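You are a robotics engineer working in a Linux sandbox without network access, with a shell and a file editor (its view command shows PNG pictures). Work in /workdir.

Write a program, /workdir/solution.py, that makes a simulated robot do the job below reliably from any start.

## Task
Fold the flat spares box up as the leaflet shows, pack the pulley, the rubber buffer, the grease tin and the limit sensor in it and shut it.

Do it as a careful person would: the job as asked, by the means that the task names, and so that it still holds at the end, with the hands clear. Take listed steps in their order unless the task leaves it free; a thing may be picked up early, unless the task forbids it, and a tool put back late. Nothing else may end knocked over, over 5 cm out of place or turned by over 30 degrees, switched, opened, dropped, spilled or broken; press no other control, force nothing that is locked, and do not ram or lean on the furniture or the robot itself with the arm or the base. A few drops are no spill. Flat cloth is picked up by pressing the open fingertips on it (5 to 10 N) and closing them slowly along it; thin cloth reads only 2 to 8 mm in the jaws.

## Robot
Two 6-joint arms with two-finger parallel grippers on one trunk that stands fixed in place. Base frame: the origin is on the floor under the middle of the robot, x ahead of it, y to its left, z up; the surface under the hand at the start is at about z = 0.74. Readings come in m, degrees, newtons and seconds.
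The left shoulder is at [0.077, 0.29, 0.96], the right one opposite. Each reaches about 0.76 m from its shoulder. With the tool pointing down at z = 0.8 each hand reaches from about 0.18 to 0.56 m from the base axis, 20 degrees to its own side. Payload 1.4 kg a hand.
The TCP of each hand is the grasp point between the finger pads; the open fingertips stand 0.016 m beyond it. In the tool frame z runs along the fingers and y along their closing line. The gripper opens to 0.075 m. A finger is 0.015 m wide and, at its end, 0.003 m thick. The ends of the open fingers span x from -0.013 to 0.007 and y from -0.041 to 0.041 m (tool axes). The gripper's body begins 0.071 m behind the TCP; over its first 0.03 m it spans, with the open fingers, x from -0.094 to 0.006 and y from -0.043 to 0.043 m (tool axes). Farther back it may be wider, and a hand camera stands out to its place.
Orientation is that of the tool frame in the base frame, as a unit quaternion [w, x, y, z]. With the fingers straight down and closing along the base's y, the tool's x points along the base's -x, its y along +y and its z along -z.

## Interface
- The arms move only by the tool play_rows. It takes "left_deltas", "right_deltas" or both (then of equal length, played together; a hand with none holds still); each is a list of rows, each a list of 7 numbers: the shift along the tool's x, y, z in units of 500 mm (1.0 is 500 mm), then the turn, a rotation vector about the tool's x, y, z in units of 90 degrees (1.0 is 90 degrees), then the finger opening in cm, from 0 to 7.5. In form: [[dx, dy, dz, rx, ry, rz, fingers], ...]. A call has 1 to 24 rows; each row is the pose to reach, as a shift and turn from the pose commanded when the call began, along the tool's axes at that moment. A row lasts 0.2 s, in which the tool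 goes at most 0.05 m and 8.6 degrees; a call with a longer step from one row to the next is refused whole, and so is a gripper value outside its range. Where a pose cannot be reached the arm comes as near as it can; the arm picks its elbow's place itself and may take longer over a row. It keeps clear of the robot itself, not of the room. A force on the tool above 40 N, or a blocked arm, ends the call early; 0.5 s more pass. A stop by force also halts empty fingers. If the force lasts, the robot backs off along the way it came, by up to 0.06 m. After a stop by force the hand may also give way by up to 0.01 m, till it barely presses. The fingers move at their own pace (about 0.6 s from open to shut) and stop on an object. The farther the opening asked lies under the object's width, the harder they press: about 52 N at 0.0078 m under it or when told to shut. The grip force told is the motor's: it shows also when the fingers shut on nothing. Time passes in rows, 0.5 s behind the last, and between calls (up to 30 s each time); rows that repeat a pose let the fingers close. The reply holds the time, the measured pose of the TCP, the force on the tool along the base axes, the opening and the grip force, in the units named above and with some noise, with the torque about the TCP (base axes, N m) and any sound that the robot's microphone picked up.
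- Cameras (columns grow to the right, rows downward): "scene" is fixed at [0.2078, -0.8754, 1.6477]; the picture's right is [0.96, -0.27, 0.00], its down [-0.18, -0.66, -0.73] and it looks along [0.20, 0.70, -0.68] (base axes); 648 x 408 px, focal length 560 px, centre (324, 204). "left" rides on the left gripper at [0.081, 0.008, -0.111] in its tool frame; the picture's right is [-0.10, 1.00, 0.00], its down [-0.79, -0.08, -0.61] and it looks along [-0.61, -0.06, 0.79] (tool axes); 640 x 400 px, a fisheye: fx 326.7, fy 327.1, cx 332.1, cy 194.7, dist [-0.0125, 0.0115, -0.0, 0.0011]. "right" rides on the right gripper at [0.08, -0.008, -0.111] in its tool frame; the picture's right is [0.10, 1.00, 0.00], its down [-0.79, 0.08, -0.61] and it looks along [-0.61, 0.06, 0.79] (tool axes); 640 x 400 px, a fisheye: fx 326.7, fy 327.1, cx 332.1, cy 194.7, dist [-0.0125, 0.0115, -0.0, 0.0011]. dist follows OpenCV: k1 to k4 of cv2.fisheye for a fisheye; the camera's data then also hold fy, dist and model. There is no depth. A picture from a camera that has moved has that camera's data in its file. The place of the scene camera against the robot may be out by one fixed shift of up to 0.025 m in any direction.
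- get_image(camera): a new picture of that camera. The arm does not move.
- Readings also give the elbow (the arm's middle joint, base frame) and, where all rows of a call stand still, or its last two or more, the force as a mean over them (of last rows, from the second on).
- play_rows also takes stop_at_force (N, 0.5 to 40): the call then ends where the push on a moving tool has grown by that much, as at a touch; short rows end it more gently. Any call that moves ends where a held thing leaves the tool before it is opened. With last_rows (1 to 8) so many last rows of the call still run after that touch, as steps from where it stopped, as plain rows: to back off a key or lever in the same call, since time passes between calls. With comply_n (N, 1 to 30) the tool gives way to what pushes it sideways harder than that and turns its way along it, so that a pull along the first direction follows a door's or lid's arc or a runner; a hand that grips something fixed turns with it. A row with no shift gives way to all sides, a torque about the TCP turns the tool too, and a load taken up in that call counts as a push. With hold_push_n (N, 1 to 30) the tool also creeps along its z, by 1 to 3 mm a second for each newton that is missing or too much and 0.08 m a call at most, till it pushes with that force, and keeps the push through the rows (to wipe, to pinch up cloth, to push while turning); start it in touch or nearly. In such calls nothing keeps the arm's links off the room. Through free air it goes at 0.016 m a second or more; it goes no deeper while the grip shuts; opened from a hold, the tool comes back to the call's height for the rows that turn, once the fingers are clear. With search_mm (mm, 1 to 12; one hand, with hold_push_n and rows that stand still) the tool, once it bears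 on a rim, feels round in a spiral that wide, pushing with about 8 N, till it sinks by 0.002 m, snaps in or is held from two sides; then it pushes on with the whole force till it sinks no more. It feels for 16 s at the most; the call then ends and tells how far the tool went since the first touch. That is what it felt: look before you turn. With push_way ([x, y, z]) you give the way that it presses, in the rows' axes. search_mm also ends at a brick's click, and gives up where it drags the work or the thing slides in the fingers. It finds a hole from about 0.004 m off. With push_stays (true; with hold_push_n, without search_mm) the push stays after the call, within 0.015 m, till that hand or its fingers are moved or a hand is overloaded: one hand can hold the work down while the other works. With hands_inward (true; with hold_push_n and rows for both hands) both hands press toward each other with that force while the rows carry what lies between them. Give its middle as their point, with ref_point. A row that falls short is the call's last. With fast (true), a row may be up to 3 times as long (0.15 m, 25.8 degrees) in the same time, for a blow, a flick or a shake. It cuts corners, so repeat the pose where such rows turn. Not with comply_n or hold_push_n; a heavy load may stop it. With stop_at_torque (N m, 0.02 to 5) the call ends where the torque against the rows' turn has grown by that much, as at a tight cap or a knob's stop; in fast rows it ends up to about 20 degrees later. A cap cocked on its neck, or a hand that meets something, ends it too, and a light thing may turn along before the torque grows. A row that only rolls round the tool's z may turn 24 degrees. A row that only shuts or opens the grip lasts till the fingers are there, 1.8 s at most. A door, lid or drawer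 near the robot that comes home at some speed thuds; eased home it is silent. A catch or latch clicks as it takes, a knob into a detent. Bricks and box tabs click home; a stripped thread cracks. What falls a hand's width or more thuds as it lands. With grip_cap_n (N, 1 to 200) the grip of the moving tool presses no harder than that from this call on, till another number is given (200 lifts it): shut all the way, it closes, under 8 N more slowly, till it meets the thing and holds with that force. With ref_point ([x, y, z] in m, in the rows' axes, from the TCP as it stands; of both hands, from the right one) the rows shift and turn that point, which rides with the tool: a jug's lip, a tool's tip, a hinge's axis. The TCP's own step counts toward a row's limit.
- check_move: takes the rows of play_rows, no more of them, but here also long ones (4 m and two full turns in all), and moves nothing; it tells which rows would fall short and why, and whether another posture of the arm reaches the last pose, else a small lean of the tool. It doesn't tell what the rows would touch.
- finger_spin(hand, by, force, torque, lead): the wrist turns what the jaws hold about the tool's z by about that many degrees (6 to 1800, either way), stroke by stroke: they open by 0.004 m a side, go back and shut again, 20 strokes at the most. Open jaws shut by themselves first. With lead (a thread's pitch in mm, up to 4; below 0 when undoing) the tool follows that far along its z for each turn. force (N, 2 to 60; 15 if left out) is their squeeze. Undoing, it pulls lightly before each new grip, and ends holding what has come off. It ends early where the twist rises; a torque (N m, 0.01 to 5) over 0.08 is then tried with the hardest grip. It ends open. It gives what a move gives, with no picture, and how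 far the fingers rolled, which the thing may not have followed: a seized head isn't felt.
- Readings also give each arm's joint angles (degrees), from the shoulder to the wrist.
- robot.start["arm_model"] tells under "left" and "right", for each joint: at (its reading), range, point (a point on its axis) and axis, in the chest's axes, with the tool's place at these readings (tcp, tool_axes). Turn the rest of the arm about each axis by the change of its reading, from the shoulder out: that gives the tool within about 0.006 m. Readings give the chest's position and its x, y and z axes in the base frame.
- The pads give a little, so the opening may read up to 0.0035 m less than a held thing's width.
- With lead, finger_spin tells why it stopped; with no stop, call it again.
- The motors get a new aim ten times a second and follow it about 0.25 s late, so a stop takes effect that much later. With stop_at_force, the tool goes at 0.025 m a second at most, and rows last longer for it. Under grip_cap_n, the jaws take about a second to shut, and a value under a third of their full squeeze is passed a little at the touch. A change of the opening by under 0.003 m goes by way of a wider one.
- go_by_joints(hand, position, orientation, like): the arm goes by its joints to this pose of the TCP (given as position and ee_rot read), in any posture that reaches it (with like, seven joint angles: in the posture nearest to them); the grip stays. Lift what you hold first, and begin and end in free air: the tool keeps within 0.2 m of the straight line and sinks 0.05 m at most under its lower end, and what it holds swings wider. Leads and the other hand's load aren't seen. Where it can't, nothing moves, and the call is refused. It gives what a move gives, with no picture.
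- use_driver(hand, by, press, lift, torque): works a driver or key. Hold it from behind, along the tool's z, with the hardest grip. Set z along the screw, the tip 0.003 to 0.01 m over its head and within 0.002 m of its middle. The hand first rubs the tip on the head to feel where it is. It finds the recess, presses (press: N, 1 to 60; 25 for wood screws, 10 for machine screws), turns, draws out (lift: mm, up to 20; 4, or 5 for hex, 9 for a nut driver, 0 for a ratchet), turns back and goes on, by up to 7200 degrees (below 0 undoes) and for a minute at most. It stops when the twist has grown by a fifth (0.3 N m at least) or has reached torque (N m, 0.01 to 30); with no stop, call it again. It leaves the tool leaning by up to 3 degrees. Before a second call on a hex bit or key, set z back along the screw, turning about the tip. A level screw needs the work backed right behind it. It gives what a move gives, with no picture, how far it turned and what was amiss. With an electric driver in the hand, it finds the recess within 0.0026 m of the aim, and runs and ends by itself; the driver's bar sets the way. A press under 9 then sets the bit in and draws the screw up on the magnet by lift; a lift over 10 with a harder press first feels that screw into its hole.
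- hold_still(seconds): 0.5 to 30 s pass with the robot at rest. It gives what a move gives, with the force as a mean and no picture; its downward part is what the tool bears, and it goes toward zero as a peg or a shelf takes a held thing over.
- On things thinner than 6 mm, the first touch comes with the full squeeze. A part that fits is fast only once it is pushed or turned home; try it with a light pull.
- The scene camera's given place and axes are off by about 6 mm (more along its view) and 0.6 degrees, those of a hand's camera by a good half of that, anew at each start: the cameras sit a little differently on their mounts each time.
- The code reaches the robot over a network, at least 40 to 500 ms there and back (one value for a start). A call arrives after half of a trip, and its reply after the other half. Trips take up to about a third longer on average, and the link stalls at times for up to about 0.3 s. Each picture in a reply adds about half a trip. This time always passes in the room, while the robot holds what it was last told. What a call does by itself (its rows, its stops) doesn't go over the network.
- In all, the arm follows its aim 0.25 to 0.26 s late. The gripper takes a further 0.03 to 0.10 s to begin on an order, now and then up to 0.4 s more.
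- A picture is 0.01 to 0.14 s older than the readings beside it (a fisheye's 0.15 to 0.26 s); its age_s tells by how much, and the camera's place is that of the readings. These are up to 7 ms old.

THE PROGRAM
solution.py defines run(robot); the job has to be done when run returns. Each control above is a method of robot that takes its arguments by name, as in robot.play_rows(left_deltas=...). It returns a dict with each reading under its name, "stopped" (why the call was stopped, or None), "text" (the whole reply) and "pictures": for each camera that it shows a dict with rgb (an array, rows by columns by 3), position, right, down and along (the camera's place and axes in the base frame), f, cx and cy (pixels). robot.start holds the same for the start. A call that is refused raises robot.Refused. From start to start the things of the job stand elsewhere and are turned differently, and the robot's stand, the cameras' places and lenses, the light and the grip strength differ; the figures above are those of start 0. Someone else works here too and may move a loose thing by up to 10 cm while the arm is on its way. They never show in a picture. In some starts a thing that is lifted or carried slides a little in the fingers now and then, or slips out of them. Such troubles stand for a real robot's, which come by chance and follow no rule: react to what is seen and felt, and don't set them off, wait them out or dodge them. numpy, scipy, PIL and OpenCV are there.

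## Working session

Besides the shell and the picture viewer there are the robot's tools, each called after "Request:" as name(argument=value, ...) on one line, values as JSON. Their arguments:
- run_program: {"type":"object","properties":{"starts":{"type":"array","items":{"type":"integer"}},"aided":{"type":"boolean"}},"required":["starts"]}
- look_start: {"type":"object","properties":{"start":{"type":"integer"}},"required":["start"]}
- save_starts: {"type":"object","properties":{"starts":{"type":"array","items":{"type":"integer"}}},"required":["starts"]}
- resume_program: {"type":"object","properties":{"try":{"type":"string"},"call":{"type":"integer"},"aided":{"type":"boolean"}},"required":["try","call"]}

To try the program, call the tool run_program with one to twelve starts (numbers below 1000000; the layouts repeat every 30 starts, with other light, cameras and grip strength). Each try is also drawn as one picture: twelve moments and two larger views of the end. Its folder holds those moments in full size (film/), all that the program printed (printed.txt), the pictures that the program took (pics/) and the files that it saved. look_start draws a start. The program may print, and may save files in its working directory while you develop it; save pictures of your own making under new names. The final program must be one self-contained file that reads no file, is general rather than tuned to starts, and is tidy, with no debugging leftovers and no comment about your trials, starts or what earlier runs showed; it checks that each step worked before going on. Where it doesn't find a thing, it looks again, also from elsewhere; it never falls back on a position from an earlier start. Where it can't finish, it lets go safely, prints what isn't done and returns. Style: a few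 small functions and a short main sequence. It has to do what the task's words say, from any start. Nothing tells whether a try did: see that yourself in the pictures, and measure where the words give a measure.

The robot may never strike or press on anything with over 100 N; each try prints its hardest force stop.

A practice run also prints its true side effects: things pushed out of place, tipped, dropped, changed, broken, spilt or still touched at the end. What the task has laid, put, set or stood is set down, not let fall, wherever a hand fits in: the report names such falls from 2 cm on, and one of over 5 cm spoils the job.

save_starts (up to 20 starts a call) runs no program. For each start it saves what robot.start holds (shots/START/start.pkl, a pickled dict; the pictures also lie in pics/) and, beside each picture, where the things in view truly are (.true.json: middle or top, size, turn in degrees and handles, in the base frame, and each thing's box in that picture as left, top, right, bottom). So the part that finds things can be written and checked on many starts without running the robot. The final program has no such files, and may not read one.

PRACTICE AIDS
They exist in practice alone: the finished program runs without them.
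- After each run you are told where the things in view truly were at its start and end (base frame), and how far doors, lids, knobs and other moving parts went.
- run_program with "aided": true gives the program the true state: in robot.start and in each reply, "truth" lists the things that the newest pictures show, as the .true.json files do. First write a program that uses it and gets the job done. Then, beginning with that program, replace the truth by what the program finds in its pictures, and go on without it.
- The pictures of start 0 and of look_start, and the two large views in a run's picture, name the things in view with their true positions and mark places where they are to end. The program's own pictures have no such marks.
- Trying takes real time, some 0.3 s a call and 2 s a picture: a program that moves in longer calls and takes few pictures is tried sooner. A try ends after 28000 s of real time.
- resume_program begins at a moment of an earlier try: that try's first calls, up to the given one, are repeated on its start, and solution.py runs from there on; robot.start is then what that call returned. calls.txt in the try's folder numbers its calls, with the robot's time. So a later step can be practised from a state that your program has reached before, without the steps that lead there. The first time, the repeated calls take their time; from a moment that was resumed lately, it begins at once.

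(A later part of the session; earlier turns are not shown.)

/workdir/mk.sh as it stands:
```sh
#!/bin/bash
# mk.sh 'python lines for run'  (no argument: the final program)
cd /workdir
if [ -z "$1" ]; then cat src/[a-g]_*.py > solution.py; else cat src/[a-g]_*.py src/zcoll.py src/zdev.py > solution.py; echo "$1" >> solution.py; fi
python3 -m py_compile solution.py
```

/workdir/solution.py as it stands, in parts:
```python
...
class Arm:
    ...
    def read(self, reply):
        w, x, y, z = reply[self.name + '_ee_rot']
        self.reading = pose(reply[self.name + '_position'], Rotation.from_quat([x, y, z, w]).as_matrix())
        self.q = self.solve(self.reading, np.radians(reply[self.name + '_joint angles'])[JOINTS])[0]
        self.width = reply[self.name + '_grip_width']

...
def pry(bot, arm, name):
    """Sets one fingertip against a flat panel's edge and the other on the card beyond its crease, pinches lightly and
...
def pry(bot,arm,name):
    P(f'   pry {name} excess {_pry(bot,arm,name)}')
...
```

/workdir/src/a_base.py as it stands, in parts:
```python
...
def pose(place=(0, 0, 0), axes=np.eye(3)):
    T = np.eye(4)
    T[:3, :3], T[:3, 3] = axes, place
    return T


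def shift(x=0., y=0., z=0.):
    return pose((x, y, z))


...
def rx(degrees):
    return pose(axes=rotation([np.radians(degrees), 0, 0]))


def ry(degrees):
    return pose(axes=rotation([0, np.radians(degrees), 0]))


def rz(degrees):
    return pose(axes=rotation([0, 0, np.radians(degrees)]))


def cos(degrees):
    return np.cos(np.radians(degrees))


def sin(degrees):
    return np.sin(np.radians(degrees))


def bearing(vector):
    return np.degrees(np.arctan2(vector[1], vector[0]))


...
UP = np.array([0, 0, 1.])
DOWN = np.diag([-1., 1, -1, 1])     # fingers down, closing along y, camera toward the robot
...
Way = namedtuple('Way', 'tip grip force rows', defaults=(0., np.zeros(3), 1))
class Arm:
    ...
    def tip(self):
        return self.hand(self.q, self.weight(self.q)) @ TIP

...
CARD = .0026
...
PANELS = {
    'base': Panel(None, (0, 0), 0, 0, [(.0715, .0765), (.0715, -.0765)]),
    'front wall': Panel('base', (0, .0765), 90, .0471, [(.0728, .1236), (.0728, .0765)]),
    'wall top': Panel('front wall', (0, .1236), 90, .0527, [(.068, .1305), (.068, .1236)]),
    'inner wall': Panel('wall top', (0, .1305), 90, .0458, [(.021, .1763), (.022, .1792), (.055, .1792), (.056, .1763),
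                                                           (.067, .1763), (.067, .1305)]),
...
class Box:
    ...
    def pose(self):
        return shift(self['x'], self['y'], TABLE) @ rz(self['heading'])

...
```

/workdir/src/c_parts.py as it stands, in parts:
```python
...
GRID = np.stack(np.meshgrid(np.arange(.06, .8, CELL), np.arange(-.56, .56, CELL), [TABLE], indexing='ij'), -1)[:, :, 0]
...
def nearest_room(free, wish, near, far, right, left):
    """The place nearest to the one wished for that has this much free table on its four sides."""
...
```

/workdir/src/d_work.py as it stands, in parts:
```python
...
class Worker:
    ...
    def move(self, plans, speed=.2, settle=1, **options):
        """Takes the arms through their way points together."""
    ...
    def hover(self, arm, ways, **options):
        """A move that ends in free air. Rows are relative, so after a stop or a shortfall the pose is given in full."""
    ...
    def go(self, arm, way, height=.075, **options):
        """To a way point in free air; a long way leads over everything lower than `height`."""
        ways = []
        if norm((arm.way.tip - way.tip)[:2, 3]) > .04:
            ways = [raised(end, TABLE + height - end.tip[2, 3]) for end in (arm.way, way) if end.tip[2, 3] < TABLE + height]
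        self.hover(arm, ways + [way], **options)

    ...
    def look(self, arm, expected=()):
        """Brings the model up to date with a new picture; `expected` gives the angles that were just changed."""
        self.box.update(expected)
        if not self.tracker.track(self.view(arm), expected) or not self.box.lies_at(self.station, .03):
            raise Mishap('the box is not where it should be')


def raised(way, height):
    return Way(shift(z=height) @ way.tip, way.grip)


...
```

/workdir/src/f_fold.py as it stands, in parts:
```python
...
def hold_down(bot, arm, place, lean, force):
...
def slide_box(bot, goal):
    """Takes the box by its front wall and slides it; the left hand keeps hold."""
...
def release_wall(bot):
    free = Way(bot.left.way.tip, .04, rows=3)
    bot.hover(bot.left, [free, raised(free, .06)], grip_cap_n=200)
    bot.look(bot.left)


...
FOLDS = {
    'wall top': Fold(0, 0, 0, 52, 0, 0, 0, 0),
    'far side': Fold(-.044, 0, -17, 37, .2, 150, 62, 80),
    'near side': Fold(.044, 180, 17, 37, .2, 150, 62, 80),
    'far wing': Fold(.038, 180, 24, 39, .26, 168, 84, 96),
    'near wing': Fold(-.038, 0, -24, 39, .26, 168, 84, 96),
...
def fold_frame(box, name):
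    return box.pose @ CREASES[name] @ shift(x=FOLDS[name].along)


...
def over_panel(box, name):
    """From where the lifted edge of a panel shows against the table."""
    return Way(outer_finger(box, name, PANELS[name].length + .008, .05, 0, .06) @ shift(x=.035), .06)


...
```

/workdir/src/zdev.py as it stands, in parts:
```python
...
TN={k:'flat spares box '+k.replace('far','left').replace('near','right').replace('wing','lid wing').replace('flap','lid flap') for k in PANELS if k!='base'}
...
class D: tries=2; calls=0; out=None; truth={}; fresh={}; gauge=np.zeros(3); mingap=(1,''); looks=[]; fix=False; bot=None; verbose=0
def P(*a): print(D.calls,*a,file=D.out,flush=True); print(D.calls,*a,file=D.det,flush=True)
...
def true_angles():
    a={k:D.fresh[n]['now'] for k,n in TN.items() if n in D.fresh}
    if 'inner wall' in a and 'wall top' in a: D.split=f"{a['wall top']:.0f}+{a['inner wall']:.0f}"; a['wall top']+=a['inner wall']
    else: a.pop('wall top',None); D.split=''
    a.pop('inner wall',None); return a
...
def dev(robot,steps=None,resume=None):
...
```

```bash
cd /workdir; ./show.sh 80 'resync|left the tool' | cut -c1-3000; echo; grep -n "def \|^class" seq.py | head -80
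```

```text
== 080_start17
157 slide_box ; 162 release_wall ; 175 pry Fwing=1(1) x3.6 h1.0 gap4 N13; 184 pry Fwing=1(0) x7.3 h1.8 gap1 N17; 194 pry Fwing=1(1) x2.8 h1.8 gap2 N13; 204 pry Fwing=1(1) x3.6 h1.8 gap3 N13; 214 pry Fwing=1(1) x4.2 h1.8 gap3 N13; 214 MISHAP the edge of the far wing could not be lifted; 227 recover True [0.99, 0.96, 0.99, 0.98, 0.96, 0.96] [1 1 1]; 229 slide_box ; 234 release_wall ; 247 pry Fwing=1(1) x5.3 h1.0 gap2 N13; 255 pry Fwing=1(1) x2.0 h1.0 gap1 N13; 263 pry Fwing=2(2) x2.8 h1.0 gap3 N13; 272 pry Fwing=12(13) x7.8 h1.8 gap2 N17; 279 sweep Fwing=90(92); 289 pry Nwing=6(6) x7.6 h1.0 gap1 N13; 298 pry Nwing=14(13) x8.7 h1.8 gap0 N17; 306 sweep Nwing=92(92); 314 ! pry right reach 6:  the other arm; short by 0.007 m and 7.0 degrees); 318 pry flap=7(8) x3.5 h1.0 gap0 N13; 324 ! pry right reach 6:  the other arm; short by 0.007 m and 7.0 degrees); 328 pry flap=13(14) x3.5 h1.0 gap-2 N13; 334 sweep flap=48(49); 336 == SAVE fold_lid_flaps [357 103 1] cpu 15
338 slide_box ; 343 crease_back_ear ; 346 crease_back_ear 0.97 d[-8 -0 -1] e[-4 0 1] FBE=86(91); 348 crease_back_ear ; 351 crease_back_ear FBE=86(91) NBE=90(90); 354 release_wall ; 354 == SAVE ready_to_pack [338 3 1] cpu 17
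359 pick rubber buffer left h-30 lean25 w32.8 err [0 -3]; 362 carry rubber buffer True; 367 pick grease tin right h23 lean25 w39.5 err [-5 -2]; 370 carry grease tin True; 375 pick limit sensor right h11 lean15 w43.7 err [-3 -2]; 378 carry limit sensor True; 383 pick pulley left h-18 lean10 w32.8 err [5 -6]; 386 carry pulley True; 386 == SAVE pack [338 3 1] cpu 17
389 hold_down 0.98 d[-1 11 2]  ; 392 lift_lid ; 397 lift_lid back=-0; 399 lift_lid ; 404 lift_lid back=-0; 406 lift_lid ; 411 lift_lid back=-0; 411 MISHAP the lid could not be lifted; 424 recover True [0.99, 0.98, 0.97, 0.81, 0.93, 0.91] [-1 2 0]; 430 lift_lid ; 435 lift_lid back=0; 437 lift_lid ; 442 lift_lid back=0; 444 lift_lid ; 449 lift_lid back=0; 449 MISHAP the lid could not be lifted; 449 UNFINISHED the lid could not be lifted

4:def up(way,dz): return Way(shift(z=dz)@way.tip,way.grip)
5:def upright(T,height):
9:def lift_off(b,arms,dz=.06):
11:def go(b,arm,way,height=.08,**kw):
18:def park(b,arm):
21:def drag(b):
23:    def tip(T,a): return pose(apply(T,spots[a]))@DOWN
33:def hold(b,arm,place,lean,force=20):
38:def unhold(b,arm):
41:def brace(holder,ways,share=.7):
45:def both(b,arm,ways,**kw):
48:def moment(angle,width): return width*np.interp(angle,[0,20,90,150],[0,.65,.8,.95])
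49:def pry(b,arm,name,along,turn,lead=5.5,roll=0,cap=10,press=17,top=30,gap=.008,inside=.020):
52:    def way(z=0,force=0,grip=w,rows=1):
66:def sweep(b,arm,name,along,turn,roll=0,top=168,width=.146,w=.055,trace=False):
69:    def at(y,z,lead,F=(0,0,0),rows=1): return Way(H@shift(0,y,z)@rx(-lead)@shift(y=-w/2)@ry(roll)@rz(turn)@DOWN,w,H[:3,:3]@F,rows)
70:    def way(a,back=0,dz=0,push=1):
91:def lift_edge(b,arm,name,along,turn,lead=4.4,**kw):
95:def raise_panel(b,arm,name,along,turn,top=168,roll=0,width=.146,w=.055,**kw):
98:def ear(b,arm,name,top=135):
104:    def way(a,back=0,dz=0,push=1):
112:def wall_edge(f,d):
115:def raise_wall(b,arm,w=.025):
118:    def way(f,d,back=0,dz=0,push=1):
127:def pinch_side(b,arm,name,y=-.05):
129:    def way(out,z,w,press=0): return Way(b.box.pose@shift(sx*(.0715+out),y,z)@ry(-2*sx)@rx(22)@rz(90)@DOWN,w,-press*Z)
134:def roll_wall(b,arm,along=0):
136:    def way(f,d,lean,w=None,back=0,dz=0,push=1,rows=1):
155:def wall_way(P,z,w,rows=1): return Way(P@shift(0,.073,z)@DOWN,w,rows=rows)
156:def grip_wall(b,arm):
159:def free_wall(b,arm):
162:def slide(b,arm,goal):
165:def lid_frame(f,l): return rx(f)@shift(y=.0471)@rx(l)
166:def lift_lid(b,arm):
168:    def way(f,l,tilt,w,dz=0,rows=1): return Way(H@shift(z=dz)@pose(apply(lid_frame(f,l),(0,.143,0)))@rx(tilt)@shift(z=.02)@rz(180)@DOWN,w,rows=rows)
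173:def lid_way(b,f,l,tilt,w=.075,back=0,push=1,bite=.025,rows=1):
177:def raise_lid(b,arm):
183:def crush_ear(b,arm,name,top=174,r=.04):
187:    def way(a,back=0,dz=0,push=1):
193:def corner_way(b,out,w,rows=1,press=0): return Way(b.box.pose@shift(-.0715,.05,.032)@rx(-48)@shift(z=out)@rz(-90)@DOWN,w,-press*Z,rows)
194:def grip_corner(b,arm):
197:def free_corner(b,arm):
200:def tuck_way(H,f,l,g,D=.04,E=.025,w=None,tilt=None,press=1.5,rows=1):
205:def backstop(b,arm):
206:    def way(out,z): return Way(b.box.pose@shift(0,.0778+out,z)@rx(-42)@DOWN,0)
208:def grasp_pose(arm,p,heading,lean): return pose(p)@rz(heading)@ry(-lean)@DOWN
209:def least_lean(arm,p,heading):
213:def pack(b,name,slot):
227:def press_wall(b,arm,lean=46,force=9):
230:def flap_way(H,f,l,g,tilt,E=.014,back=0,dz=0,push=3.5,rows=1):
234:def rub_lid(b,arm):
241:def flap_way(H,f,l,g,tilt,E=.012,back=0,dz=0,push=3.5,rows=1,w=.05):
245:def rub_lid(b,arm):
252:def lift_lid(b,arm):
254:    def way(f,l,tilt,w,dz=0,rows=1): return Way(H@shift(z=dz)@pose(apply(lid_frame(f,l),(0,.143,0)))@rx(tilt)@shift(z=.02)@rz(180)@DOWN,w,rows=rows)
259:def lift_lid(b,arm):
261:    def way(f,l,tilt,w,dz=0,rows=1,pull=0): return Way(H@shift(z=dz)@pose(apply(lid_frame(f,l),(0,.143,0)))@rx(tilt)@shift(z=.02)@rz(180)@DOWN,w,(H@rx(f))[:3,1]*pull,rows)
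267:def shut(b):
281:def tuck(b):
290:def corner(H,slope,tilt,w,D=.04,press=0,rows=1,f=88):
293:def tuck(b,D=.038):
303:def on_lid(H,slope,r,lean=38,w=.03,F=(0,0,0),rows=1,f=87):
306:def tuck(b):
310:    def at(y,z,F=0,rows=1): return Way(P@shift(0,y,z)@rx(-40)@DOWN,0,np.array([0,-F,0]),rows)
317:def on_flap(H,slope,g,E=.024,out=0,push=0,rows=1,lean=38):
320:def shut(b):
330:def tuck(b,r=.055):
```

```bash
cd /workdir; awk '$1>=163 && $1<=195' runs/080_start17/det.txt | sed 's/| l .*| R/| R/; s/| L .*| R/| LR/' | cut -c1-150; awk '$1>=263 && $1<=298' runs/080_start17/det.txt | sed 's/| l .*| R/| R/; s/| L .*| R/| LR/' | cut -c1-150
```

```text
163 hold_down | L [1 -117 63] lag[-1 2 -0] w0.0 F[-2 0 3] want[0 0 0] | r [-38 -352 119] lag[-0 2 1] w0.0 F[-1 -1 -0] want[0 0 0]
164 hold_down l 0.98 d[2 2 1]   
165 hold_down | L [-1 -147 1] lag[2 1 -2] w0.0 F[-3 5 25] want[0 0 18] | r [-36 -349 119] lag[-0 2 1] w0.0 F[-0 0 0] want[0 0 0]
166 lift_edge | R [83 -265 39] lag[1 -0 0] w59.9 F[-0 -0 2] want[0 0 0]
167 lift_edge r 0.94 d[0 3 1] Fwing=1(0)  
168 pry | R [82 -234 21] lag[0 0 -0] w66.9 F[-8 -2 1] want[0 0 0]
169 pry | LR [74 -233 6] lag[-4 -1 -0] w67.2 F[-2 -3 5] want[3 0 0]
170 pry | LR [72 -236 2] lag[-3 0 1] w66.6 F[-1 -1 25] want[3 0 17]
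171 pry | R [79 -235 1] lag[-9 -0 2] w50.4 F[0 -1 22] want[2 0 17]
172 pry | R [81 -234 2] lag[-11 -1 1] w42.8 F[3 -1 17] want[2 0 13]
173 pry | LR [71 -236 10] lag[4 -0 2] w23.5 F[-6 -3 21] want[0 0 14]
174 pry | R [86 -265 40] lag[-1 -0 -1] w60.2 F[-3 -1 1] want[0 0 0]
175 pry r 0.97 d[-2 1 -0] Fwing=1(1)  
175    pry far wing excess 3.6 h1.0 gap4 N13
176 pry | R [83 -232 20] lag[-1 -2 1] w67.2 F[-8 -2 2] want[0 0 0]
177 pry | LR [75 -232 6] lag[-5 -2 -0] w67.5 F[4 -1 3] want[3 0 0]
178 pry | LR [76 -233 10] lag[1 -1 1] w67.2 F[-6 -2 1] want[0 0 0]
179 pry | LR [71 -231 7] lag[-1 -2 -0] w67.5 F[-3 -2 2] want[3 0 0]
180 pry | LR [69 -233 3] lag[-0 -3 0] w66.9 F[-3 -3 26] want[3 0 17]
181 pry | R [78 -234 1] lag[-9 -2 2] w46.5 F[0 -1 22] want[2 0 17]
182 pry | LR [70 -234 11] lag[3 -2 1] w28.0 F[-1 -1 14] want[0 0 14]
183 pry | R [87 -264 39] lag[-2 -1 -0] w60.2 F[-8 -3 1] want[0 0 0]
184 pry r 0.93 d[-0 -0 -0] Fwing=1(0)  
184    pry far wing excess 7.3 h1.8 gap1 N17
185 pry | R [82 -232 20] lag[-0 -1 0] w67.2 F[-7 -2 1] want[0 0 0]
186 pry | LR [75 -232 6] lag[-4 -1 0] w67.5 F[2 -3 1] want[3 0 0]
187 pry | LR [77 -232 11] lag[0 -2 -0] w67.2 F[-7 -3 2] want[0 0 0]
188 pry | LR [72 -231 6] lag[-2 -3 1] w67.5 F[-4 -1 2] want[3 0 0]
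189 pry | LR [70 -234 2] lag[-1 -2 1] w66.9 F[-1 -0 22] want[3 0 17]
190 pry | R [78 -233 1] lag[-8 -3 2] w49.0 F[-0 -1 22] want[2 0 17]
191 pry | R [80 -232 2] lag[-10 -3 1] w42.0 F[4 -1 17] want[2 0 13]
192 pry | LR [70 -235 9] lag[5 -1 2] w22.4 F[-7 -3 22] want[0 0 14]
193 pry | R [86 -266 40] lag[-2 0 -1] w59.6 F[-6 -1 2] want[0 0 0]
194 pry r 0.94 d[0 1 0] Fwing=1(1)  
194    pry far wing excess 2.8 h1.8 gap2 N13
195 pry | R [83 -232 20] lag[-1 -1 0] w66.6 F[-7 -2 1] want[0 0 0]
263 pry r 0.94 d[0 -1 -0] Fwing=2(2)  
263    pry far wing excess 2.8 h1.0 gap3 N13
264 pry | R [81 -232 21] lag[1 -1 -0] w67.2 F[-6 -2 2] want[0 0 0]
265 pry | LR [75 -231 5] lag[-4 -2 1] w67.5 F[2 -2 2] want[3 0 0]
266 pry | LR [77 -232 11] lag[0 -2 0] w67.2 F[-6 -2 2] want[0 0 0]
267 pry | LR [72 -232 6] lag[-2 -2 1] w67.5 F[-3 -2 2] want[3 0 0]
268 pry | LR [70 -234 2] lag[-1 -2 1] w66.9 F[-3 -4 26] want[3 0 17]
269 pry | R [76 -234 0] lag[-7 -1 3] w47.0 F[0 -1 22] want[2 0 17]
270 pry | LR [75 -233 13] lag[-2 -3 -2] w34.7 F[-0 -2 10] want[0 0 14]
271 pry | R [86 -264 39] lag[-2 -1 0] w59.6 F[-7 -1 1] want[0 0 0]
272 pry r 0.91 d[-1 -0 -0] Fwing=12(13)  
272    pry far wing excess 7.8 h1.8 gap2 N17
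273 sweep | R [87 -234 34] lag[1 1 -1] w49.8 F[-8 -2 0] want[0 0 0]
274 sweep | LR [78 -233 6] lag[-2 -1 0] w49.8 F[5 -3 3] want[6 0 1]
275 sweep | LR [53 -232 31] lag[-14 -2 0] w50.1 F[10 -1 -0] want[5 0 -0]
276 sweep | LR [19 -232 21] lag[-5 -3 2] w50.1 F[8 1 1] want[6 0 3]
277 sweep | LR [14 -233 8] lag[1 -2 1] w49.6 F[-0 -1 16] want[3 0 9]
278 sweep | LR [54 -232 68] lag[-0 -1 2] w49.8 F[-1 0 -2] want[0 0 0]
279 sweep r 0.94 d[-0 1 0] Fwing=90(92)  
280 lift_edge | R [-85 -265 39] lag[1 -1 -0] w59.6 F[2 -0 2] want[0 0 0]
281 lift_edge r 0.97 d[2 0 2] Nwing=1(0)  
282 pry | R [-84 -233 21] lag[2 0 -1] w66.6 F[2 1 -0] want[0 0 0]
283 pry | LR [-71 -235 8] lag[1 2 -1] w66.9 F[-1 1 -3] want[-3 0 0]
284 pry | LR [-74 -236 4] lag[0 0 -0] w66.6 F[-3 -3 27] want[-3 0 17]
285 pry | R [-82 -236 3] lag[8 0 1] w50.4 F[-2 -3 29] want[-2 0 17]
286 pry | R [-83 -235 3] lag[10 0 1] w46.8 F[-5 -5 28] want[-2 0 13]
287 pry | LR [-70 -236 11] lag[-6 1 3] w22.1 F[4 2 12] want[0 0 14]
288 pry | R [-86 -265 39] lag[2 -0 0] w60.5 F[5 1 -2] want[0 0 0]
289 pry r 0.98 d[0 0 -0] Nwing=6(6)  
289    pry near wing excess 7.6 h1.0 gap1 N13
290 pry | R [-84 -234 20] lag[3 1 1] w67.5 F[-0 -0 4] want[0 0 0]
291 pry | LR [-81 -236 6] lag[10 3 1] w67.8 F[-0 -0 0] want[-3 0 0]
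292 pry | LR [-84 -234 10] lag[1 1 1] w67.5 F[5 1 -3] want[0 0 0]
293 pry | LR [-71 -234 8] lag[0 1 -1] w67.5 F[3 3 -4] want[-3 0 0]
294 pry | LR [-73 -236 5] lag[-1 0 -1] w67.2 F[-1 -4 27] want[-3 0 17]
295 pry | R [-82 -235 3] lag[8 -1 1] w47.9 F[-3 -2 28] want[-2 0 17]
296 pry | LR [-81 -235 15] lag[6 1 -1] w34.7 F[-3 3 12] want[0 0 14]
297 pry | R [-86 -266 39] lag[2 0 0] w59.9 F[5 1 -3] want[0 0 0]
298 pry r 0.97 d[-0 1 0] Nwing=14(13)  
298    pry near wing excess 8.7 h1.8 gap0 N17
```

```bash
cd /workdir; python3 - <<'E'
import re
s=open('runs/071_start7/solution.py').read()
i=s.index('def pry('); print(s[i:s.index('def lift_edge')])
E
for d in runs/06[2-9]_* runs/07[0-1]_*; do echo -n "${d##*/}: "; grep -E "^[0-9]+ pry [lr] |excess" $d/out.txt | sed -E 's/^[0-9]+ pry [lr] [0-9.]+ d\[[^]]*\] //; s/^[0-9]+ +pry .* excess/x/' | tr '\n' ' ' | tr -s ' ' | cut -c1-330; echo; done
```

```text
def pry(bot, arm, name):
    """Sets one fingertip against a flat panel's edge and the other on the card beyond its crease, pinches lightly and
    tips the edge up."""
    box, fold, length = bot.box, FOLDS[name], PANELS[name].length
    frame, opening, corner = fold_frame(box, name), min(.075, length + .028), .005 * abs(sin(fold.roll))

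    def way(gap, height, inward=0, down=0, rows=1):
        return Way(outer_finger(box, name, length + gap, corner - CARD / 2 + height, 5.5, opening), opening,
                   frame[:3, :3] @ (0, -inward, -down), rows)

    bot.hover(arm, [way(.009, .015)], grip_cap_n=13)
    height = .001
    for _ in range(4):
        bot.braced(arm, [way(.009, height + .003), way(.008, height), way(-.001, height, rows=2), way(0, height, 3, 0, 2)], speed=.06)
        gap = -arm.lag() @ frame[:3, 1]
        if abs(gap) < .004:
            break
        height += .0008 * np.sign(gap)      # the finger stuck on the table, or went over the edge
        bot.braced(arm, [way(gap, height + .004)], settle=0)
    bot.braced(arm, [way(0, 0, 3, 2), way(0, 0, 3, 17, 2)], speed=.06)
    bot.move({arm: [way(0, 0, 3, 17)._replace(grip=length + .017)]}, settle=2)
    width = arm.width
    pivot = frame @ shift(0, length - width - .001, CARD / 2)
    start = outer_finger(box, name, length, corner - CARD / 2, np.degrees(CARD / width), width)
    top = bearing((length * cos(fold.pried) + width - length, length * sin(fold.pried)))
    grip = length + (.001 if name == 'wall top' else -.01)     # the inner finger must not slide onto the wall top
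    bot.braced(arm, [Way(start, length + .017, frame[:3, :3] @ (0, -3, -20))]
               + [Way(pivot @ rx(angle) @ inv(pivot) @ start, grip, frame[:3, :3] @ (0, -2, -22))
                  for angle in np.linspace(0, top, 7)[1:]])
    end = arm.width
    free = Way(arm.way.tip, min(.075, arm.width + .014), rows=2)
    bot.hover(arm, [free._replace(force=.7 * arm.way.force, rows=1), free, raised(free, .025), over_panel(box, name)],
              grip_cap_n=200)
    bot.look(arm, {name: 8})
    return f'{(width - length)*1000:.1f} h{height*1000:.1f} gap{gap*1000:.0f} end{(end-length)*1000:.1f}'



062_start10: top=14(0+16) e[1 -5 -1] x 3.2 h1.0 gap-1 N17 FS=11(10) e[3 -6 -1] x 5.9 h1.8 gap1 N17 NS=10(9) e[1 -5 -1] x 8.4 h1.0 gap0 N17 

062_start17: top=14(-0+19) x -2.3 h1.0 gap-2 N17 FS=8(9) x 3.5 h1.8 gap1 N17 NS=12(11) x 8.8 h1.0 gap1 N17 

062_start26: top=11(-0+15) x 4.1 h1.0 gap-2 N17 FS=10(10) x 7.9 h1.8 gap1 N17 NS=11(10) x 4.7 h1.0 gap0 N17 

062_start7: top=12(5+10) x 1.5 h1.0 gap-1 N17 FS=12(12) x 7.9 h1.0 gap1 N17 FBE=-0(-7) NS=12(11) x 4.0 h1.0 gap1 N13 

063_start17: 
064_start17: 
065_start10: top=-0(1+-1) e[1 -5 -1] x 18.5 h1.0 gap-1 end4.8 top=-0(1+-1) e[1 -5 -1] x 18.7 h0.2 gap-2 end5.1 top=1(3+-2) e[2 -4 -1] x 15.6 h1.0 gap-1 end3.8 top=7(10+-1) e[1 -4 -1] x 15.6 h1.0 gap-2 end4.4 top=15(16+-1) e[1 -4 -1] x 18.3 h1.0 gap-2 end3.8 FS=1(0) e[2 -5 -1] x 26.1 h1.0 gap1 end5.1 FS=0(0) e[2 -6 -1] x 20.2 h1.0 gap4 end3.8

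065_start17: top=-4(1+-1) x 19.3 h1.0 gap-2 end3.0 top=-2(3+-2) x 19.0 h1.0 gap-2 end4.7 top=11(13+1) x 20.7 h1.0 gap-1 end8.3 FS=-1(0) x 24.5 h1.0 gap-0 end7.7 FS=0(1) x 23.9 h1.8 gap3 end5.7 FS=12(13) x 26.2 h1.0 gap0 end17.8 NS=5(4) x 27.0 h1.0 gap1 end11.6 NS=16(15) x 24.2 h1.0 gap-0 end18.9 

065_start26: top=5(5+2) x 18.6 h1.0 gap-1 end6.2 top=17(14+4) x 18.4 h1.0 gap-1 end5.6 FS=3(2) x 23.9 h1.8 gap0 end10.5 FS=15(14) x 20.7 h1.8 gap1 end14.6 NS=12(11) x 26.5 h1.0 gap0 end10.2 

066_start10: top=-1(0+-0) e[0 -4 -1] x 12.4 h1.0 gap-2 end3.2 FS=1(1) e[1 -5 -1] x 16.8 h1.8 gap3 end3.2 NS=11(11) e[-0 -6 -1] x 11.8 h1.0 gap0 end2.6 

066_start17: top=5(7+-1) x 15.6 h1.0 gap-2 end2.7 FS=2(3) x 13.8 h1.8 gap2 end2.6 NS=10(11) x 12.4 h1.0 gap1 end3.5 

066_start18: top=6(7+-1) x 12.3 h1.0 gap-0 end2.4 FS=12(12) x 14.2 h1.0 gap1 end3.7 NS=12(12) x 11.8 h1.0 gap0 end3.9 

066_start26: top=-0(1+-1) x 12.3 h1.0 gap-2 end3.0 FS=12(12) x 12.0 h1.0 gap3 end4.4 NS=9(9) x 12.0 h1.0 gap-0 end5.6 

066_start6: top=9(7+3) e[4 4 1] x 12.6 h1.0 gap-1 end2.1 FS=10(10) e[4 3 1] x 13.4 h1.0 gap1 end2.7 NS=10(10) e[4 4 1] x 11.7 h1.0 gap1 end1.8 

066_start7: top=10(8+4) x 12.8 h1.0 gap-0 end1.9 FS=13(13) e[4 -2 -0] x 11.8 h1.0 gap2 end3.3 NS=12(12) x 12.3 h1.0 gap-1 end4.0 

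067_start10: top=-0(1+-0) e[0 -4 -1] 

068_start10: top=11(10+1) e[2 -4 -1] x 17.0 h1.0 gap-1 end-3.6 FS=6(7) e[2 -5 -1] x 14.5 h1.0 gap4 end-7.5 FS=15(14) e[4 -5 -0] x 14.5 h1.0 gap2 end-2.3 NS=12(11) e[1 -5 -1] x 14.5 h1.0 gap0 end-7.7 

068_start17: top=10(3+11) x 15.6 h1.0 gap-2 end-2.6 FS=9(10) x 14.1 h1.8 gap2 end-4.6 NS=12(11) x 18.3 h1.0 gap1 end1.8 

068_start26: top=12(5+8) x 18.6 h1.0 gap-2 end0.4 FS=12(12) x 14.0 h1.8 gap1 end1.5 NS=12(12) x 15.1 h1.0 gap0 end0.1 

068_start7: top=14(1+15) x 13.8 h1.0 gap-1 end-2.1 FS=14(13) e[4 -4 -0] x 14.4 h1.0 gap2 end0.7 NS=15(13) x 14.8 h1.0 gap0 end-7.7 

069_start7: 
070_start7: 
071_start10: top=11(5+7) e[2 -6 -1] x 21.4 h1.0 gap-0 end4.0 FS=-0(0) e[3 -6 -1] x 17.7 h1.0 gap3 end-10.7 FS=0(0) e[2 -6 -1] x 17.7 h1.8 gap4 end-10.7 FS=0(0) e[2 -5 -1] x 17.3 h1.0 gap3 end-7.7 FS=2(1) e[3 -6 -1] x 17.7 h1.0 gap2 end-10.2 FS=13(12) e[3 -5 -0] x 17.1 h1.8 gap-1 end5.3 NS=13(12) e[0 -6 -1] x 17.7 h1.0 gap0 end-0.2 

071_start17: top=12(2+15) x 16.5 h1.0 gap-2 end-0.9 FS=12(12) x 17.5 h1.0 gap0 end6.0 NS=13(12) x 17.8 h1.0 gap0 end8.2 

071_start18: top=17(1+18) x 17.5 h1.0 gap-1 end3.3 FS=14(13) e[3 -4 0] x 17.6 h1.8 gap1 end10.0 NS=13(13) x 17.8 h1.0 gap1 end10.9 

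071_start26: top=17(1+18) x 16.3 h1.0 gap-1 end1.5 FS=2(1) x 17.5 h1.8 gap3 end-10.1 FS=1(0) x 17.5 h1.8 gap2 end-7.5 FS=1(0) x 17.5 h1.0 gap3 end-5.4 FS=13(12) x 17.5 h1.8 gap4 end6.2 NS=14(13) x 17.5 h1.0 gap-0 end9.6 

071_start7: top=17(4+14) x 16.8 h1.0 gap-1 end2.2 FS=14(13) e[6 -3 -1] x 17.4 h1.8 gap-0 end9.9 FBE=-0(-8) NS=14(13) x 17.6 h1.0 gap0 end9.9 
```

```bash
cd /workdir; cat > /tmp/exp.py <<'E'
def pry2(bot, arm, name, gap=.005, cap=20, press=22, lead=1, ramp=1., wide=.028, pried=10):
    box, fold, length = bot.box, FOLDS[name], PANELS[name].length
    frame, opening = fold_frame(box, name), min(.075, length + wide)
    level, inside = -np.degrees(CARD / opening), opening - length - gap
    def way(tilt, width, grip, down=0, up=0., rows=1):
        inner = frame @ shift(0, -inside, CARD / 2 + .005 * abs(sin(fold.roll)) + up)
        return Way(inner @ rx(tilt) @ shift(y=width / 2) @ ry(fold.roll) @ rz(fold.turn) @ DOWN, grip, -down * UP, rows)
    bot.hover(arm, [way(level - lead, opening, opening, up=.012)], grip_cap_n=cap)
    bot.move({arm: [way(level - lead, opening, opening, *x) for x in ((0,.001),(4,),(press,0,2))]}, speed=.06, settle=0)
    width = opening - gap
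    bot.move({arm: [way(level + ramp * k, max(width, opening - .0035 * (k + 1)), opening - .0035 * (k + 1), press) for k in range(5)]}, settle=1)
    w1=arm.width; g1=D.reply[arm.name+'_grip_force']; t1=(inv(frame)@arm.tip())[1:3,3]*1000
    top = bearing((length * cos(pried) + inside, length * sin(pried)))+3
    bot.move({arm: [way(a, width, length - .005, press) for a in np.linspace(level+4*ramp, top, 3 if pried<15 else 6)[1:]]})
    w2=arm.width; g2=D.reply[arm.name+'_grip_force']
    for cam in (arm.name,'scene'):
        bot.robot.get_image(camera=cam)
        if TN[name] in D.fresh: break
    ang=true_angles().get(name,-99)
    free = Way(arm.way.tip, min(.075, arm.width + .014), rows=2)
    bot.hover(arm, [free._replace(force=.7 * arm.way.force, rows=1), free, raised(free, .02)], grip_cap_n=200)
    P(f'T {name} gap{gap*1000:.0f} cap{cap} N{press} lead{lead} ramp{ramp} wide{wide*1000:.0f} -> shut{(opening-w1)*1000:.1f} g{g1:.0f} {t1} shut{(opening-w2)*1000:.1f} g{g2:.0f} ANG {ang:.0f}')
def test(bot):
    slide_box(bot, pose(nearest_room(bot.free & (GRID[..., 0] > .2), np.array([bot.box['x'], .11]), .125, .1, .3, .095)))
    release_wall(bot)
    hold_down(bot, bot.left, (0, -.15, CARD), -30, 18)
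    for name in ('far wing','near wing'):
        bot.go(bot.right, over_panel(bot.box, name)); bot.look(bot.right,{name:0})
        for kw in ({},dict(lead=2.5),dict(lead=0),dict(cap=14),dict(cap=26,press=26),dict(ramp=.5),dict(gap=.003,wide=.02)):
            pry2(bot,bot.right,name,**kw)
        bot.go(bot.right, over_panel(bot.box, name)); bot.look(bot.right,{name:0})
        pry2(bot,bot.right,name,pried=39)
        bot.go(bot.right, over_panel(bot.box, name)); bot.look(bot.right,{name:8})
def run(robot): D.tries=1; dev(robot,[test],resume=(79,"fold_front"))
E
./mk.sh "$(cat /tmp/exp.py)"
```

```text
(no output)
```

Request:
resume_program(try="079_start17", call=155, aided=true)

```text
start 17: the program ran to its end; ended at 388 s after 80 calls; force stops 1, the hardest at 45 N; side effects: none; picture: runs/081_start17/film.png
truly, at the start (base frame, m): flat spares box middle [0.336, 0.01, 0.741], turned 165.0 degrees; pulley middle [0.525, 0.163, 0.749], turned 140.0 degrees; flat spares box inside top [0.336, 0.008, 0.743], turned 165.0 degrees; rubber buffer middle [0.537, 0.037, 0.749], turned 161.0 degrees; grease tin middle [0.576, -0.073, 0.749], turned -169.0 degrees; limit sensor middle [0.563, -0.137, 0.748], turned 100.0 degrees; flat spares box left lid wing middle [0.365, -0.204, 0.741], turned to 0.0 degrees (shut 90.0, open 0.0); flat spares box right front ear middle [0.272, 0.134, 0.741], turned to -0.0 degrees (shut 90.0, open 0.0); flat spares box front wall middle [0.363, 0.107, 0.741], turned to -0.0 degrees (shut 90.0, open 0.0); flat spares box wall top middle [0.37, 0.133, 0.741], turned to -0.0 degrees (shut 90.0, open 0.0); flat spares box lid middle [0.284, -0.178, 0.741], turned to 0.0 degrees (shut 90.0, open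 0.0); flat spares box inner wall middle [0.377, 0.158, 0.741], turned to 0.0 degrees (shut 90.0, open 0.0); flat spares box left back ear middle [0.401, -0.111, 0.741], turned to 0.0 degrees (shut 90.0, open 0.0); flat spares box right side middle [0.245, 0.035, 0.741], turned to -0.0 degrees (shut 90.0, open 0.0); flat spares box back wall middle [0.31, -0.087, 0.741], turned to -0.0 degrees (shut 90.0, open 0.0); flat spares box lid flap middle [0.26, -0.265, 0.741], turned to 0.0 degrees (shut 90.0, open 0.0)
truly, at the end (base frame, m): flat spares box middle [0.358, 0.116, 0.742], turned 180.0 degrees; pulley middle [0.525, 0.163, 0.749], turned 140.0 degrees; flat spares box inside top [0.358, 0.114, 0.743], turned 180.0 degrees; rubber buffer middle [0.537, 0.037, 0.749], turned 161.0 degrees; limit sensor middle [0.563, -0.137, 0.748], turned 100.0 degrees; flat spares box wall top middle [0.358, 0.19, 0.789], turned to 87.0 degrees (shut 90.0, open 0.0); flat spares box right front ear middle [0.315, 0.19, 0.766], turned to 89.6 degrees (shut 90.0, open 0.0); flat spares box front wall middle [0.358, 0.193, 0.765], turned to 89.4 degrees (shut 90.0, open 0.0); flat spares box inner wall middle [0.358, 0.186, 0.766], turned to 92.1 degrees (shut 90.0, open 0.0); flat spares box lid flap middle [0.355, -0.17, 0.742], turned to 0.8 degrees (shut 90.0, open 0.0); white guide roller middle [0.375, 0.29, 0.746], turned -90.0 degrees; flat spares box left front ear middle [0.401, 0.189, 0.766], turned to 89.6 degrees (shut 90.0, open 0.0); orange bridge bar middle [0.3, 0.33, 0.744], turned 0.0 degrees; flat spares box right side middle [0.286, 0.117, 0.765], turned to 89.1 degrees (shut 90.0, open 0.0); brass spacer middle [0.375, 0.365, 0.746], turned -90.0 degrees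; white guide roller middle [0.45, 0.29, 0.746], turned -90.0 degrees
truly, parts that move: flat spares box left lid wing turns from 90 (shut) to 0 (open) degrees: 0 at the start, 0 to 39.3 on the way, 17 at the end; flat spares box right front ear turns from 90 (shut) to 0 (open) degrees: -0 at the start, -0 to 89.6 on the way, 89.6 at the end; flat spares box front wall turns from 90 (shut) to 0 (open) degrees: -0 at the start, -0 to 90 on the way, 89.4 at the end; flat spares box wall top turns from 90 (shut) to 0 (open) degrees: -0 at the start, -0 to 89.1 on the way, 87 at the end; flat spares box lid turns from 90 (shut) to 0 (open) degrees: 0 at the start, 0 to 0.2 on the way, 0 at the end; flat spares box inner wall turns from 90 (shut) to 0 (open) degrees: 0 at the start, 0 to 92.1 on the way, 92.1 at the end; flat spares box left back ear turns from 90 (shut) to 0 (open) degrees: 0 at the start, 0 to 72.8 on the way, 72.7 at the end; flat spares box right side turns from 90 (shut) to 0 (open) degrees: -0 at the start, -0 to 89.2 on the way, 89.1 at the end
```

```bash
cd /workdir; grep -v "resync" runs/081_*/out.txt | cut -c1-170
```

```text
157 slide_box l 0.98 d[-0 2 -0]   
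162 release_wall l 0.99 d[2 0 0]  e[4 2 1] 
164 hold_down l 0.98 d[3 2 1]   
167 test r 0.90 d[1 4 1] Fwing=1(0)  
173 T far wing gap5 cap20 N22 lead1 ramp1.0 wide28 -> shut13.7 g14 [7 1] shut26.3 g7 ANG 16
179 T far wing gap5 cap20 N22 lead2.5 ramp1.0 wide28 -> shut7.6 g14 [4 1] shut14.6 g10 ANG 21
185 T far wing gap5 cap20 N22 lead0 ramp1.0 wide28 -> shut10.4 g14 [5 1] shut30.8 g12 ANG 20
191 T far wing gap5 cap14 N22 lead1 ramp1.0 wide28 -> shut9.2 g12 [5 1] shut10.9 g10 ANG 23
197 T far wing gap5 cap26 N26 lead1 ramp1.0 wide28 -> shut14.8 g14 [6 -1] shut29.1 g10 ANG 22
203 T far wing gap5 cap20 N22 lead1 ramp0.5 wide28 -> shut12.9 g13 [7 -0] shut29.1 g7 ANG 23
209 T far wing gap3 cap20 N22 lead1 ramp1.0 wide20 -> shut11.6 g12 [10 1] shut22.8 g12 ANG 23
211 test r 0.93 d[-1 -0 -0] Fwing=8(8)  
217 T far wing gap5 cap20 N22 lead1 ramp1.0 wide28 -> shut15.4 g11 [7 1] shut32.2 g3 ANG 39
219 test r 0.97 d[4 5 -0] Fwing=16(17)  
221 test r 0.94 d[2 1 2] Nwing=1(0)  
227 T near wing gap5 cap20 N22 lead1 ramp1.0 wide28 -> shut10.4 g17 [11 1] shut18.5 g13 ANG 17
229   ! pry2 stopped in row 4 (right hand): the force on the tool passed its limit at 45 N (the readings are from after the stop); the commanded pose is now the measured 
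229 MISHAP a move was stopped
229 UNFINISHED a move was stopped
```

```bash
cd /workdir; sed -n '165,182p;227,229p;259,266p;303,305p;317,350p' seq.py; tail -12 runs/052_*/solution.py; cat runs/052_*/out.txt | tail -22 | cut -c1-200
```

```text
def lid_frame(f,l): return rx(f)@shift(y=.0471)@rx(l)
def lift_lid(b,arm):
    H=b.box.crease('back wall'); f0,l0=b.box.angles['back wall'],b.box.angles['lid']
    def way(f,l,tilt,w,dz=0,rows=1): return Way(H@shift(z=dz)@pose(apply(lid_frame(f,l),(0,.143,0)))@rx(tilt)@shift(z=.02)@rz(180)@DOWN,w,rows=rows)
    go(b,arm,way(f0,l0,-5,.04,.04)); b.move({arm:[way(f0,l0,-5,.04)]},settle=1); b.move({arm:[way(f0,l0,-5,0)]},settle=3,grip_cap_n=20); b.say('flap held',arm)
    b.move({arm:[way(f,l,t,0) for f,l,t in ((8,4,4),(18,8,10),(28,12,15),(38,14,18),(48,16,20),(56,18,20))]},speed=.1,settle=1); b.say('lifted',arm)
    b.move({arm:[way(f,l,t,0) for f,l,t in ((44,14,20),(30,10,18),)]},speed=.1,settle=1)
    b.move({arm:[way(26,8,12,.06,0,3),way(26,8,12,.06,.04)]},grip_cap_n=200); b.look(); b.say('off')
def lid_way(b,f,l,tilt,w=.075,back=0,push=1,bite=.025,rows=1):
    H=b.box.crease('back wall'); C=lid_frame(f,l); s=max(f+l,90-tilt)
    p=apply(C,(0,.143,-.0013))+[0,back,0]-bite*np.array([0,cos(s),sin(s)])
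    return Way(H@pose(p)@rx(-tilt)@shift(y=-w/2)@rz(180)@DOWN,w,H[:3,:3]@C[:3,2]*.8*push,rows)
def raise_lid(b,arm):
    f0,l0=b.box.angles['back wall'],b.box.angles['lid']
    k=lid_way(b,f0,l0,40,back=.016,push=0)
    b.hover(arm,[Way(k.tip@shift(z=-.07),.075),k]); b.say('under',arm)
    for part in (((f0+6,l0+2,40),(40,14,40)),((55,16,38),(70,18,35)),((82,20,32),(88,28,30))):
        b.move({arm:[lid_way(b,*k) for k in part]},speed=.1,settle=1); b.look(); b.say(str(part[-1]),arm)
def press_wall(b,arm,lean=46,force=9):
    T=b.box.pose@shift(0,.072,.0497)@rx(-lean)@DOWN
    go(b,arm,Way(shift(z=.03)@T)); b.move({arm:[Way(shift(z=.001)@T),Way(shift(z=.001)@T),Way(T,0,-force*Z,3)]},speed=.06,settle=1); b.say('wall held',arm)
def lift_lid(b,arm):
    H=b.box.crease('back wall'); f0,l0=b.box.angles['back wall'],b.box.angles['lid']
    def way(f,l,tilt,w,dz=0,rows=1,pull=0): return Way(H@shift(z=dz)@pose(apply(lid_frame(f,l),(0,.143,0)))@rx(tilt)@shift(z=.02)@rz(180)@DOWN,w,(H@rx(f))[:3,1]*pull,rows)
    go(b,arm,way(f0,l0,0,.04,.04)); b.move({arm:[way(f0,l0,0,.04)]},settle=1); b.move({arm:[way(f0,l0,0,0)]},settle=3,grip_cap_n=20); b.say('flap held',arm)
    b.move({arm:[way(f,l,t,0,pull=1) for f,l,t in ((8,2,10),(18,4,20),(28,6,26),(38,8,26),(48,10,22))]},speed=.1,settle=1); b.say('lifted',arm)
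    b.move({arm:[way(f,l,t,0) for f,l,t in ((34,8,25),(20,4,20),)]},speed=.1,settle=1)
    b.move({arm:[way(16,3,15,.06,0,3),way(16,3,10,.06,.04)]},grip_cap_n=200); b.look(); b.say('off')

def on_lid(H,slope,r,lean=38,w=.03,F=(0,0,0),rows=1,f=87):
    A=apply(lid_frame(f,180-slope-f),(0,r,-.0013))
    return Way(H@pose(A)@rx(-lean)@shift(y=-w/2)@rz(180)@DOWN,w,np.array(F,float),rows)
def on_flap(H,slope,g,E=.024,out=0,push=0,rows=1,lean=38):
    C=H@lid_frame(89,91-slope)@shift(y=.143)@rx(g)
    return Way(pose(apply(C,(0,E,-.0013-.0035*abs(cos(g-slope-lean+90))-out)))@pose(R=H[:3,:3])@rx(lean)@rz(180)@DOWN,0,C[:3,2]*push,rows)
def shut(b):
    press_wall(b,b.left); arm=b.right
    lift_lid(b,arm); b.save("lifted")
    f0,l0=b.box.angles['back wall'],b.box.angles['lid']; H=b.box.crease('back wall')
    assert f0+l0>8
    k=lid_way(b,f0,l0,40,w=.075,back=.016,push=0,bite=.03)
    b.hover(arm,[lid_way(b,f0,l0,40,w=.075,back=.04,push=0,bite=-.03),k]); b.say('under',arm)
    for part in (((f0+8,l0+2),(45,5),(60,7)),((77,9),(88,16),(90,26)),((90,38),(90,48))):
        b.move({arm:[lid_way(b,*k,40,w=.075,bite=.032) for k in part]},speed=.1,settle=1); b.say(str(part[-1]),arm)
    b.move({arm:[on_lid(H,35,.108,45,.04,f=90),on_lid(H,30,.105,45,.02,f=90),on_lid(H,30,.055,42,.02,f=89)]},speed=.08,settle=1); b.say('near hinge',arm); b.look('left'); b.save('low')
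def tuck(b,r=.055):
    arm=b.right; H=b.box.crease('back wall'); T=b.left.way.tip
    b.move({b.left:[Way(T,rows=2),Way(shift(0,.01,.004)@T),Way(shift(0,.045,.02)@T)]})
    b.move({arm:[on_lid(H,19,r,42,.02,(0,0,-2),3,89)]},speed=.06,settle=1); b.say('19',arm); b.look('left'); H=b.box.crease('back wall')
    b.hover(b.left,[on_flap(H,19,57,out=.025)]); b.say('ready',b.left)
    b.move({b.left:[on_flap(H,19,g,push=p) for g,p in ((57,0),(75,1.4),(95,3),(112,4.2))],arm:[on_lid(H,19,r,42,.02,(0,0,-2),4,89),on_lid(H,19,r,42,.02,(0,3,-4),4,89)]},speed=.04,settle=2); b.say('tuck',b.left); b.look('left')
    b.move({b.left:[on_flap(H,9,109,.017,push=5,rows=6)],arm:[on_lid(H,9,r,42,.02,(0,4,-9),6,89)]},speed=.04,settle=2); b.say('in',b.left); b.say('in',arm); b.look('left'); b.save('in')
    T=b.left.way.tip
    b.move({b.left:[Way(shift(0,.012,.004)@T,rows=2),Way(shift(0,.06,.04)@T)],arm:[on_lid(H,8,r,42,.02,(0,1,-4),3,89)]},speed=.06,settle=1); b.say('open',arm)
    b.move({arm:[on_lid(H,0,r,42,.02,(0,3,-9),4,90)]},speed=.06,settle=2); b.say('shut',arm); b.look('left'); b.save('shut')
    b.move({arm:[Way(shift(z=.07)@arm.way.tip,.02)]},speed=.04,settle=2); b.look(); b.say('off',arm); b.robot.hold_still(seconds=10); b.look('left');  b.say('later',arm)
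import sys; sys.path.insert(0,'/workdir')
from seq import *
@guarded
def run(robot):
    b=resumed(robot,'047_start26','packed'); b.calls-=1; b.look()
    shut(b); tuck(b)
333 wall held [-0.5 73.6 45.6] w0.0 g36 F[-4.3 0.4 13.0] FS=89 NS=90 NBE=91 front=90 top=87 inner=92 flap=57 Fwing=92 Nwing=90 B[332.3 2.9] -0.4 
336 flap held [-0.6 -266.0 20.4] w2.3 g29 F[-1.1 -0.7 1.0] FS=89 NS=90 NBE=91 front=89 top=87 inner=92 flap=90 Fwing=92 Nwing=90 B[332.4 0.4] -0.3 
337 lifted [-1.4 -177.4 177.3] w2.3 g29 F[-6.6 -5.1 -2.1] FS=89 NS=90 NBE=91 front=90 top=87 inner=92 back=45 lid=13 flap=55 Fwing=92 Nwing=90 B[333.3 -0.1] 0.3 t2
340 off  FS=89 NS=90 FBE=91 NBE=91 front=89 inner=92 back=13 flap=57 Fwing=92 Nwing=90 B[332.4 0.5] -0.3 
SAVE lifted 340
341 under [-0.4 -230.7 41.5] w73.4 g0 F[-0.8 0.5 3.4] FS=89 NS=90 NBE=91 front=89 inner=92 back=13 flap=57 Fwing=92 Nwing=90 B[332.4 0.4] -0.4 
342 (60, 7) [0.1 -117.1 168.1] w73.4 g1 F[-0.5 -1.8 -4.4] FS=89 NS=90 NBE=91 front=90 inner=92 back=57 lid=10 flap=57 Fwing=92 Nwing=90 B[332.5 1.4] -0.2 t1
343 (90, 26) [-3.0 -3.1 173.0] w73.4 g0 F[-7.1 -4.5 0.3] FS=89 NS=90 NBE=91 front=89 inner=92 back=91 lid=24 flap=57 Fwing=92 Nwing=90 B[332.4 0.4] -0.4 
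344 (90, 48) [-3.2 31.4 148.5] w73.4 g0 F[-6.5 -5.2 0.2] FS=89 NS=90 NBE=91 front=89 inner=92 back=91 lid=45 flap=57 Fwing=92 Nwing=90 B[332.5 0.3] -0.3 
345 near hinge [1.4 -21.3 87.6] w20.3 g0 F[-1.6 0.1 5.4] FS=89 FBE=91 NBE=91 front=89 inner=92 back=90 lid=55 flap=56 Fwing=92 Nwing=90 B[332.4 0.4] -0.3 
SAVE low 346
348 19 [-0.2 -19.2 74.6] w20.0 g0 F[-1.2 -0.8 4.2] FS=89 FBE=91 NBE=91 front=89 top=87 back=90 lid=67 flap=56 Fwing=92 Nwing=90 B[332.4 0.2] -0.3 
350 ready [0.3 92.7 99.2] w0.0 g36 F[0.4 0.3 -4.2] FS=89 FBE=91 NBE=91 front=89 top=87 back=90 lid=67 flap=56 Fwing=92 Nwing=90 B[332.4 0.2] -0.3 
351 tuck [-2.9 61.7 69.3] w0.0 g36 F[-4.4 4.9 1.1] FS=89 FBE=91 NBE=91 front=89 top=87 back=88 lid=71 flap=101 Fwing=92 Nwing=90 B[332.4 0.1] -0.3 
353 in [-3.1 60.0 58.9] w0.0 g36 F[-2.7 2.2 2.4] FBE=89 NBE=89 front=89 top=87 inner=92 back=87 lid=90 flap=89 Fwing=91 Nwing=90 B[332.4 -2.1] -0.4 
353 in [0.1 -18.0 56.9] w20.0 g0 F[-0.2 -1.7 6.5] FBE=89 NBE=89 front=89 top=87 inner=92 back=87 lid=90 flap=89 Fwing=91 Nwing=90 B[332.4 -2.1] -0.4 
SAVE in 354
355 open [0.8 -18.4 57.3] w20.3 g0 F[-5.9 -2.2 3.0] FS=89 NS=90 FBE=89 NBE=89 top=87 back=87 lid=90 flap=89 Fwing=91 Nwing=90 B[332.7 -2.2] -0.4 
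356 shut [0.0 -15.3 50.7] w20.0 g0 F[-1.8 -2.6 11.1] FS=90 NS=90 FBE=91 NBE=90 front=89 top=87 back=90 lid=92 Fwing=91 Nwing=90 B[332.7 -2.1] -0.4 
SAVE shut 357
359 off [1.5 -13.7 124.6] w20.3 g0 F[0.4 0.3 -4.3] FS=90 NS=90 FBE=90 NBE=90 front=89 top=87 back=88 lid=95 flap=84 Fwing=91 Nwing=90 B[332.7 -2.2] -0.3 
360 later [1.5 -13.7 124.6] w20.3 g0 F[0.4 0.3 -4.3] FS=90 NS=90 FBE=90 NBE=90 front=89 top=87 back=88 lid=95 flap=84 Fwing=91 Nwing=90 B[332.7 -2.2] -0.3 
```

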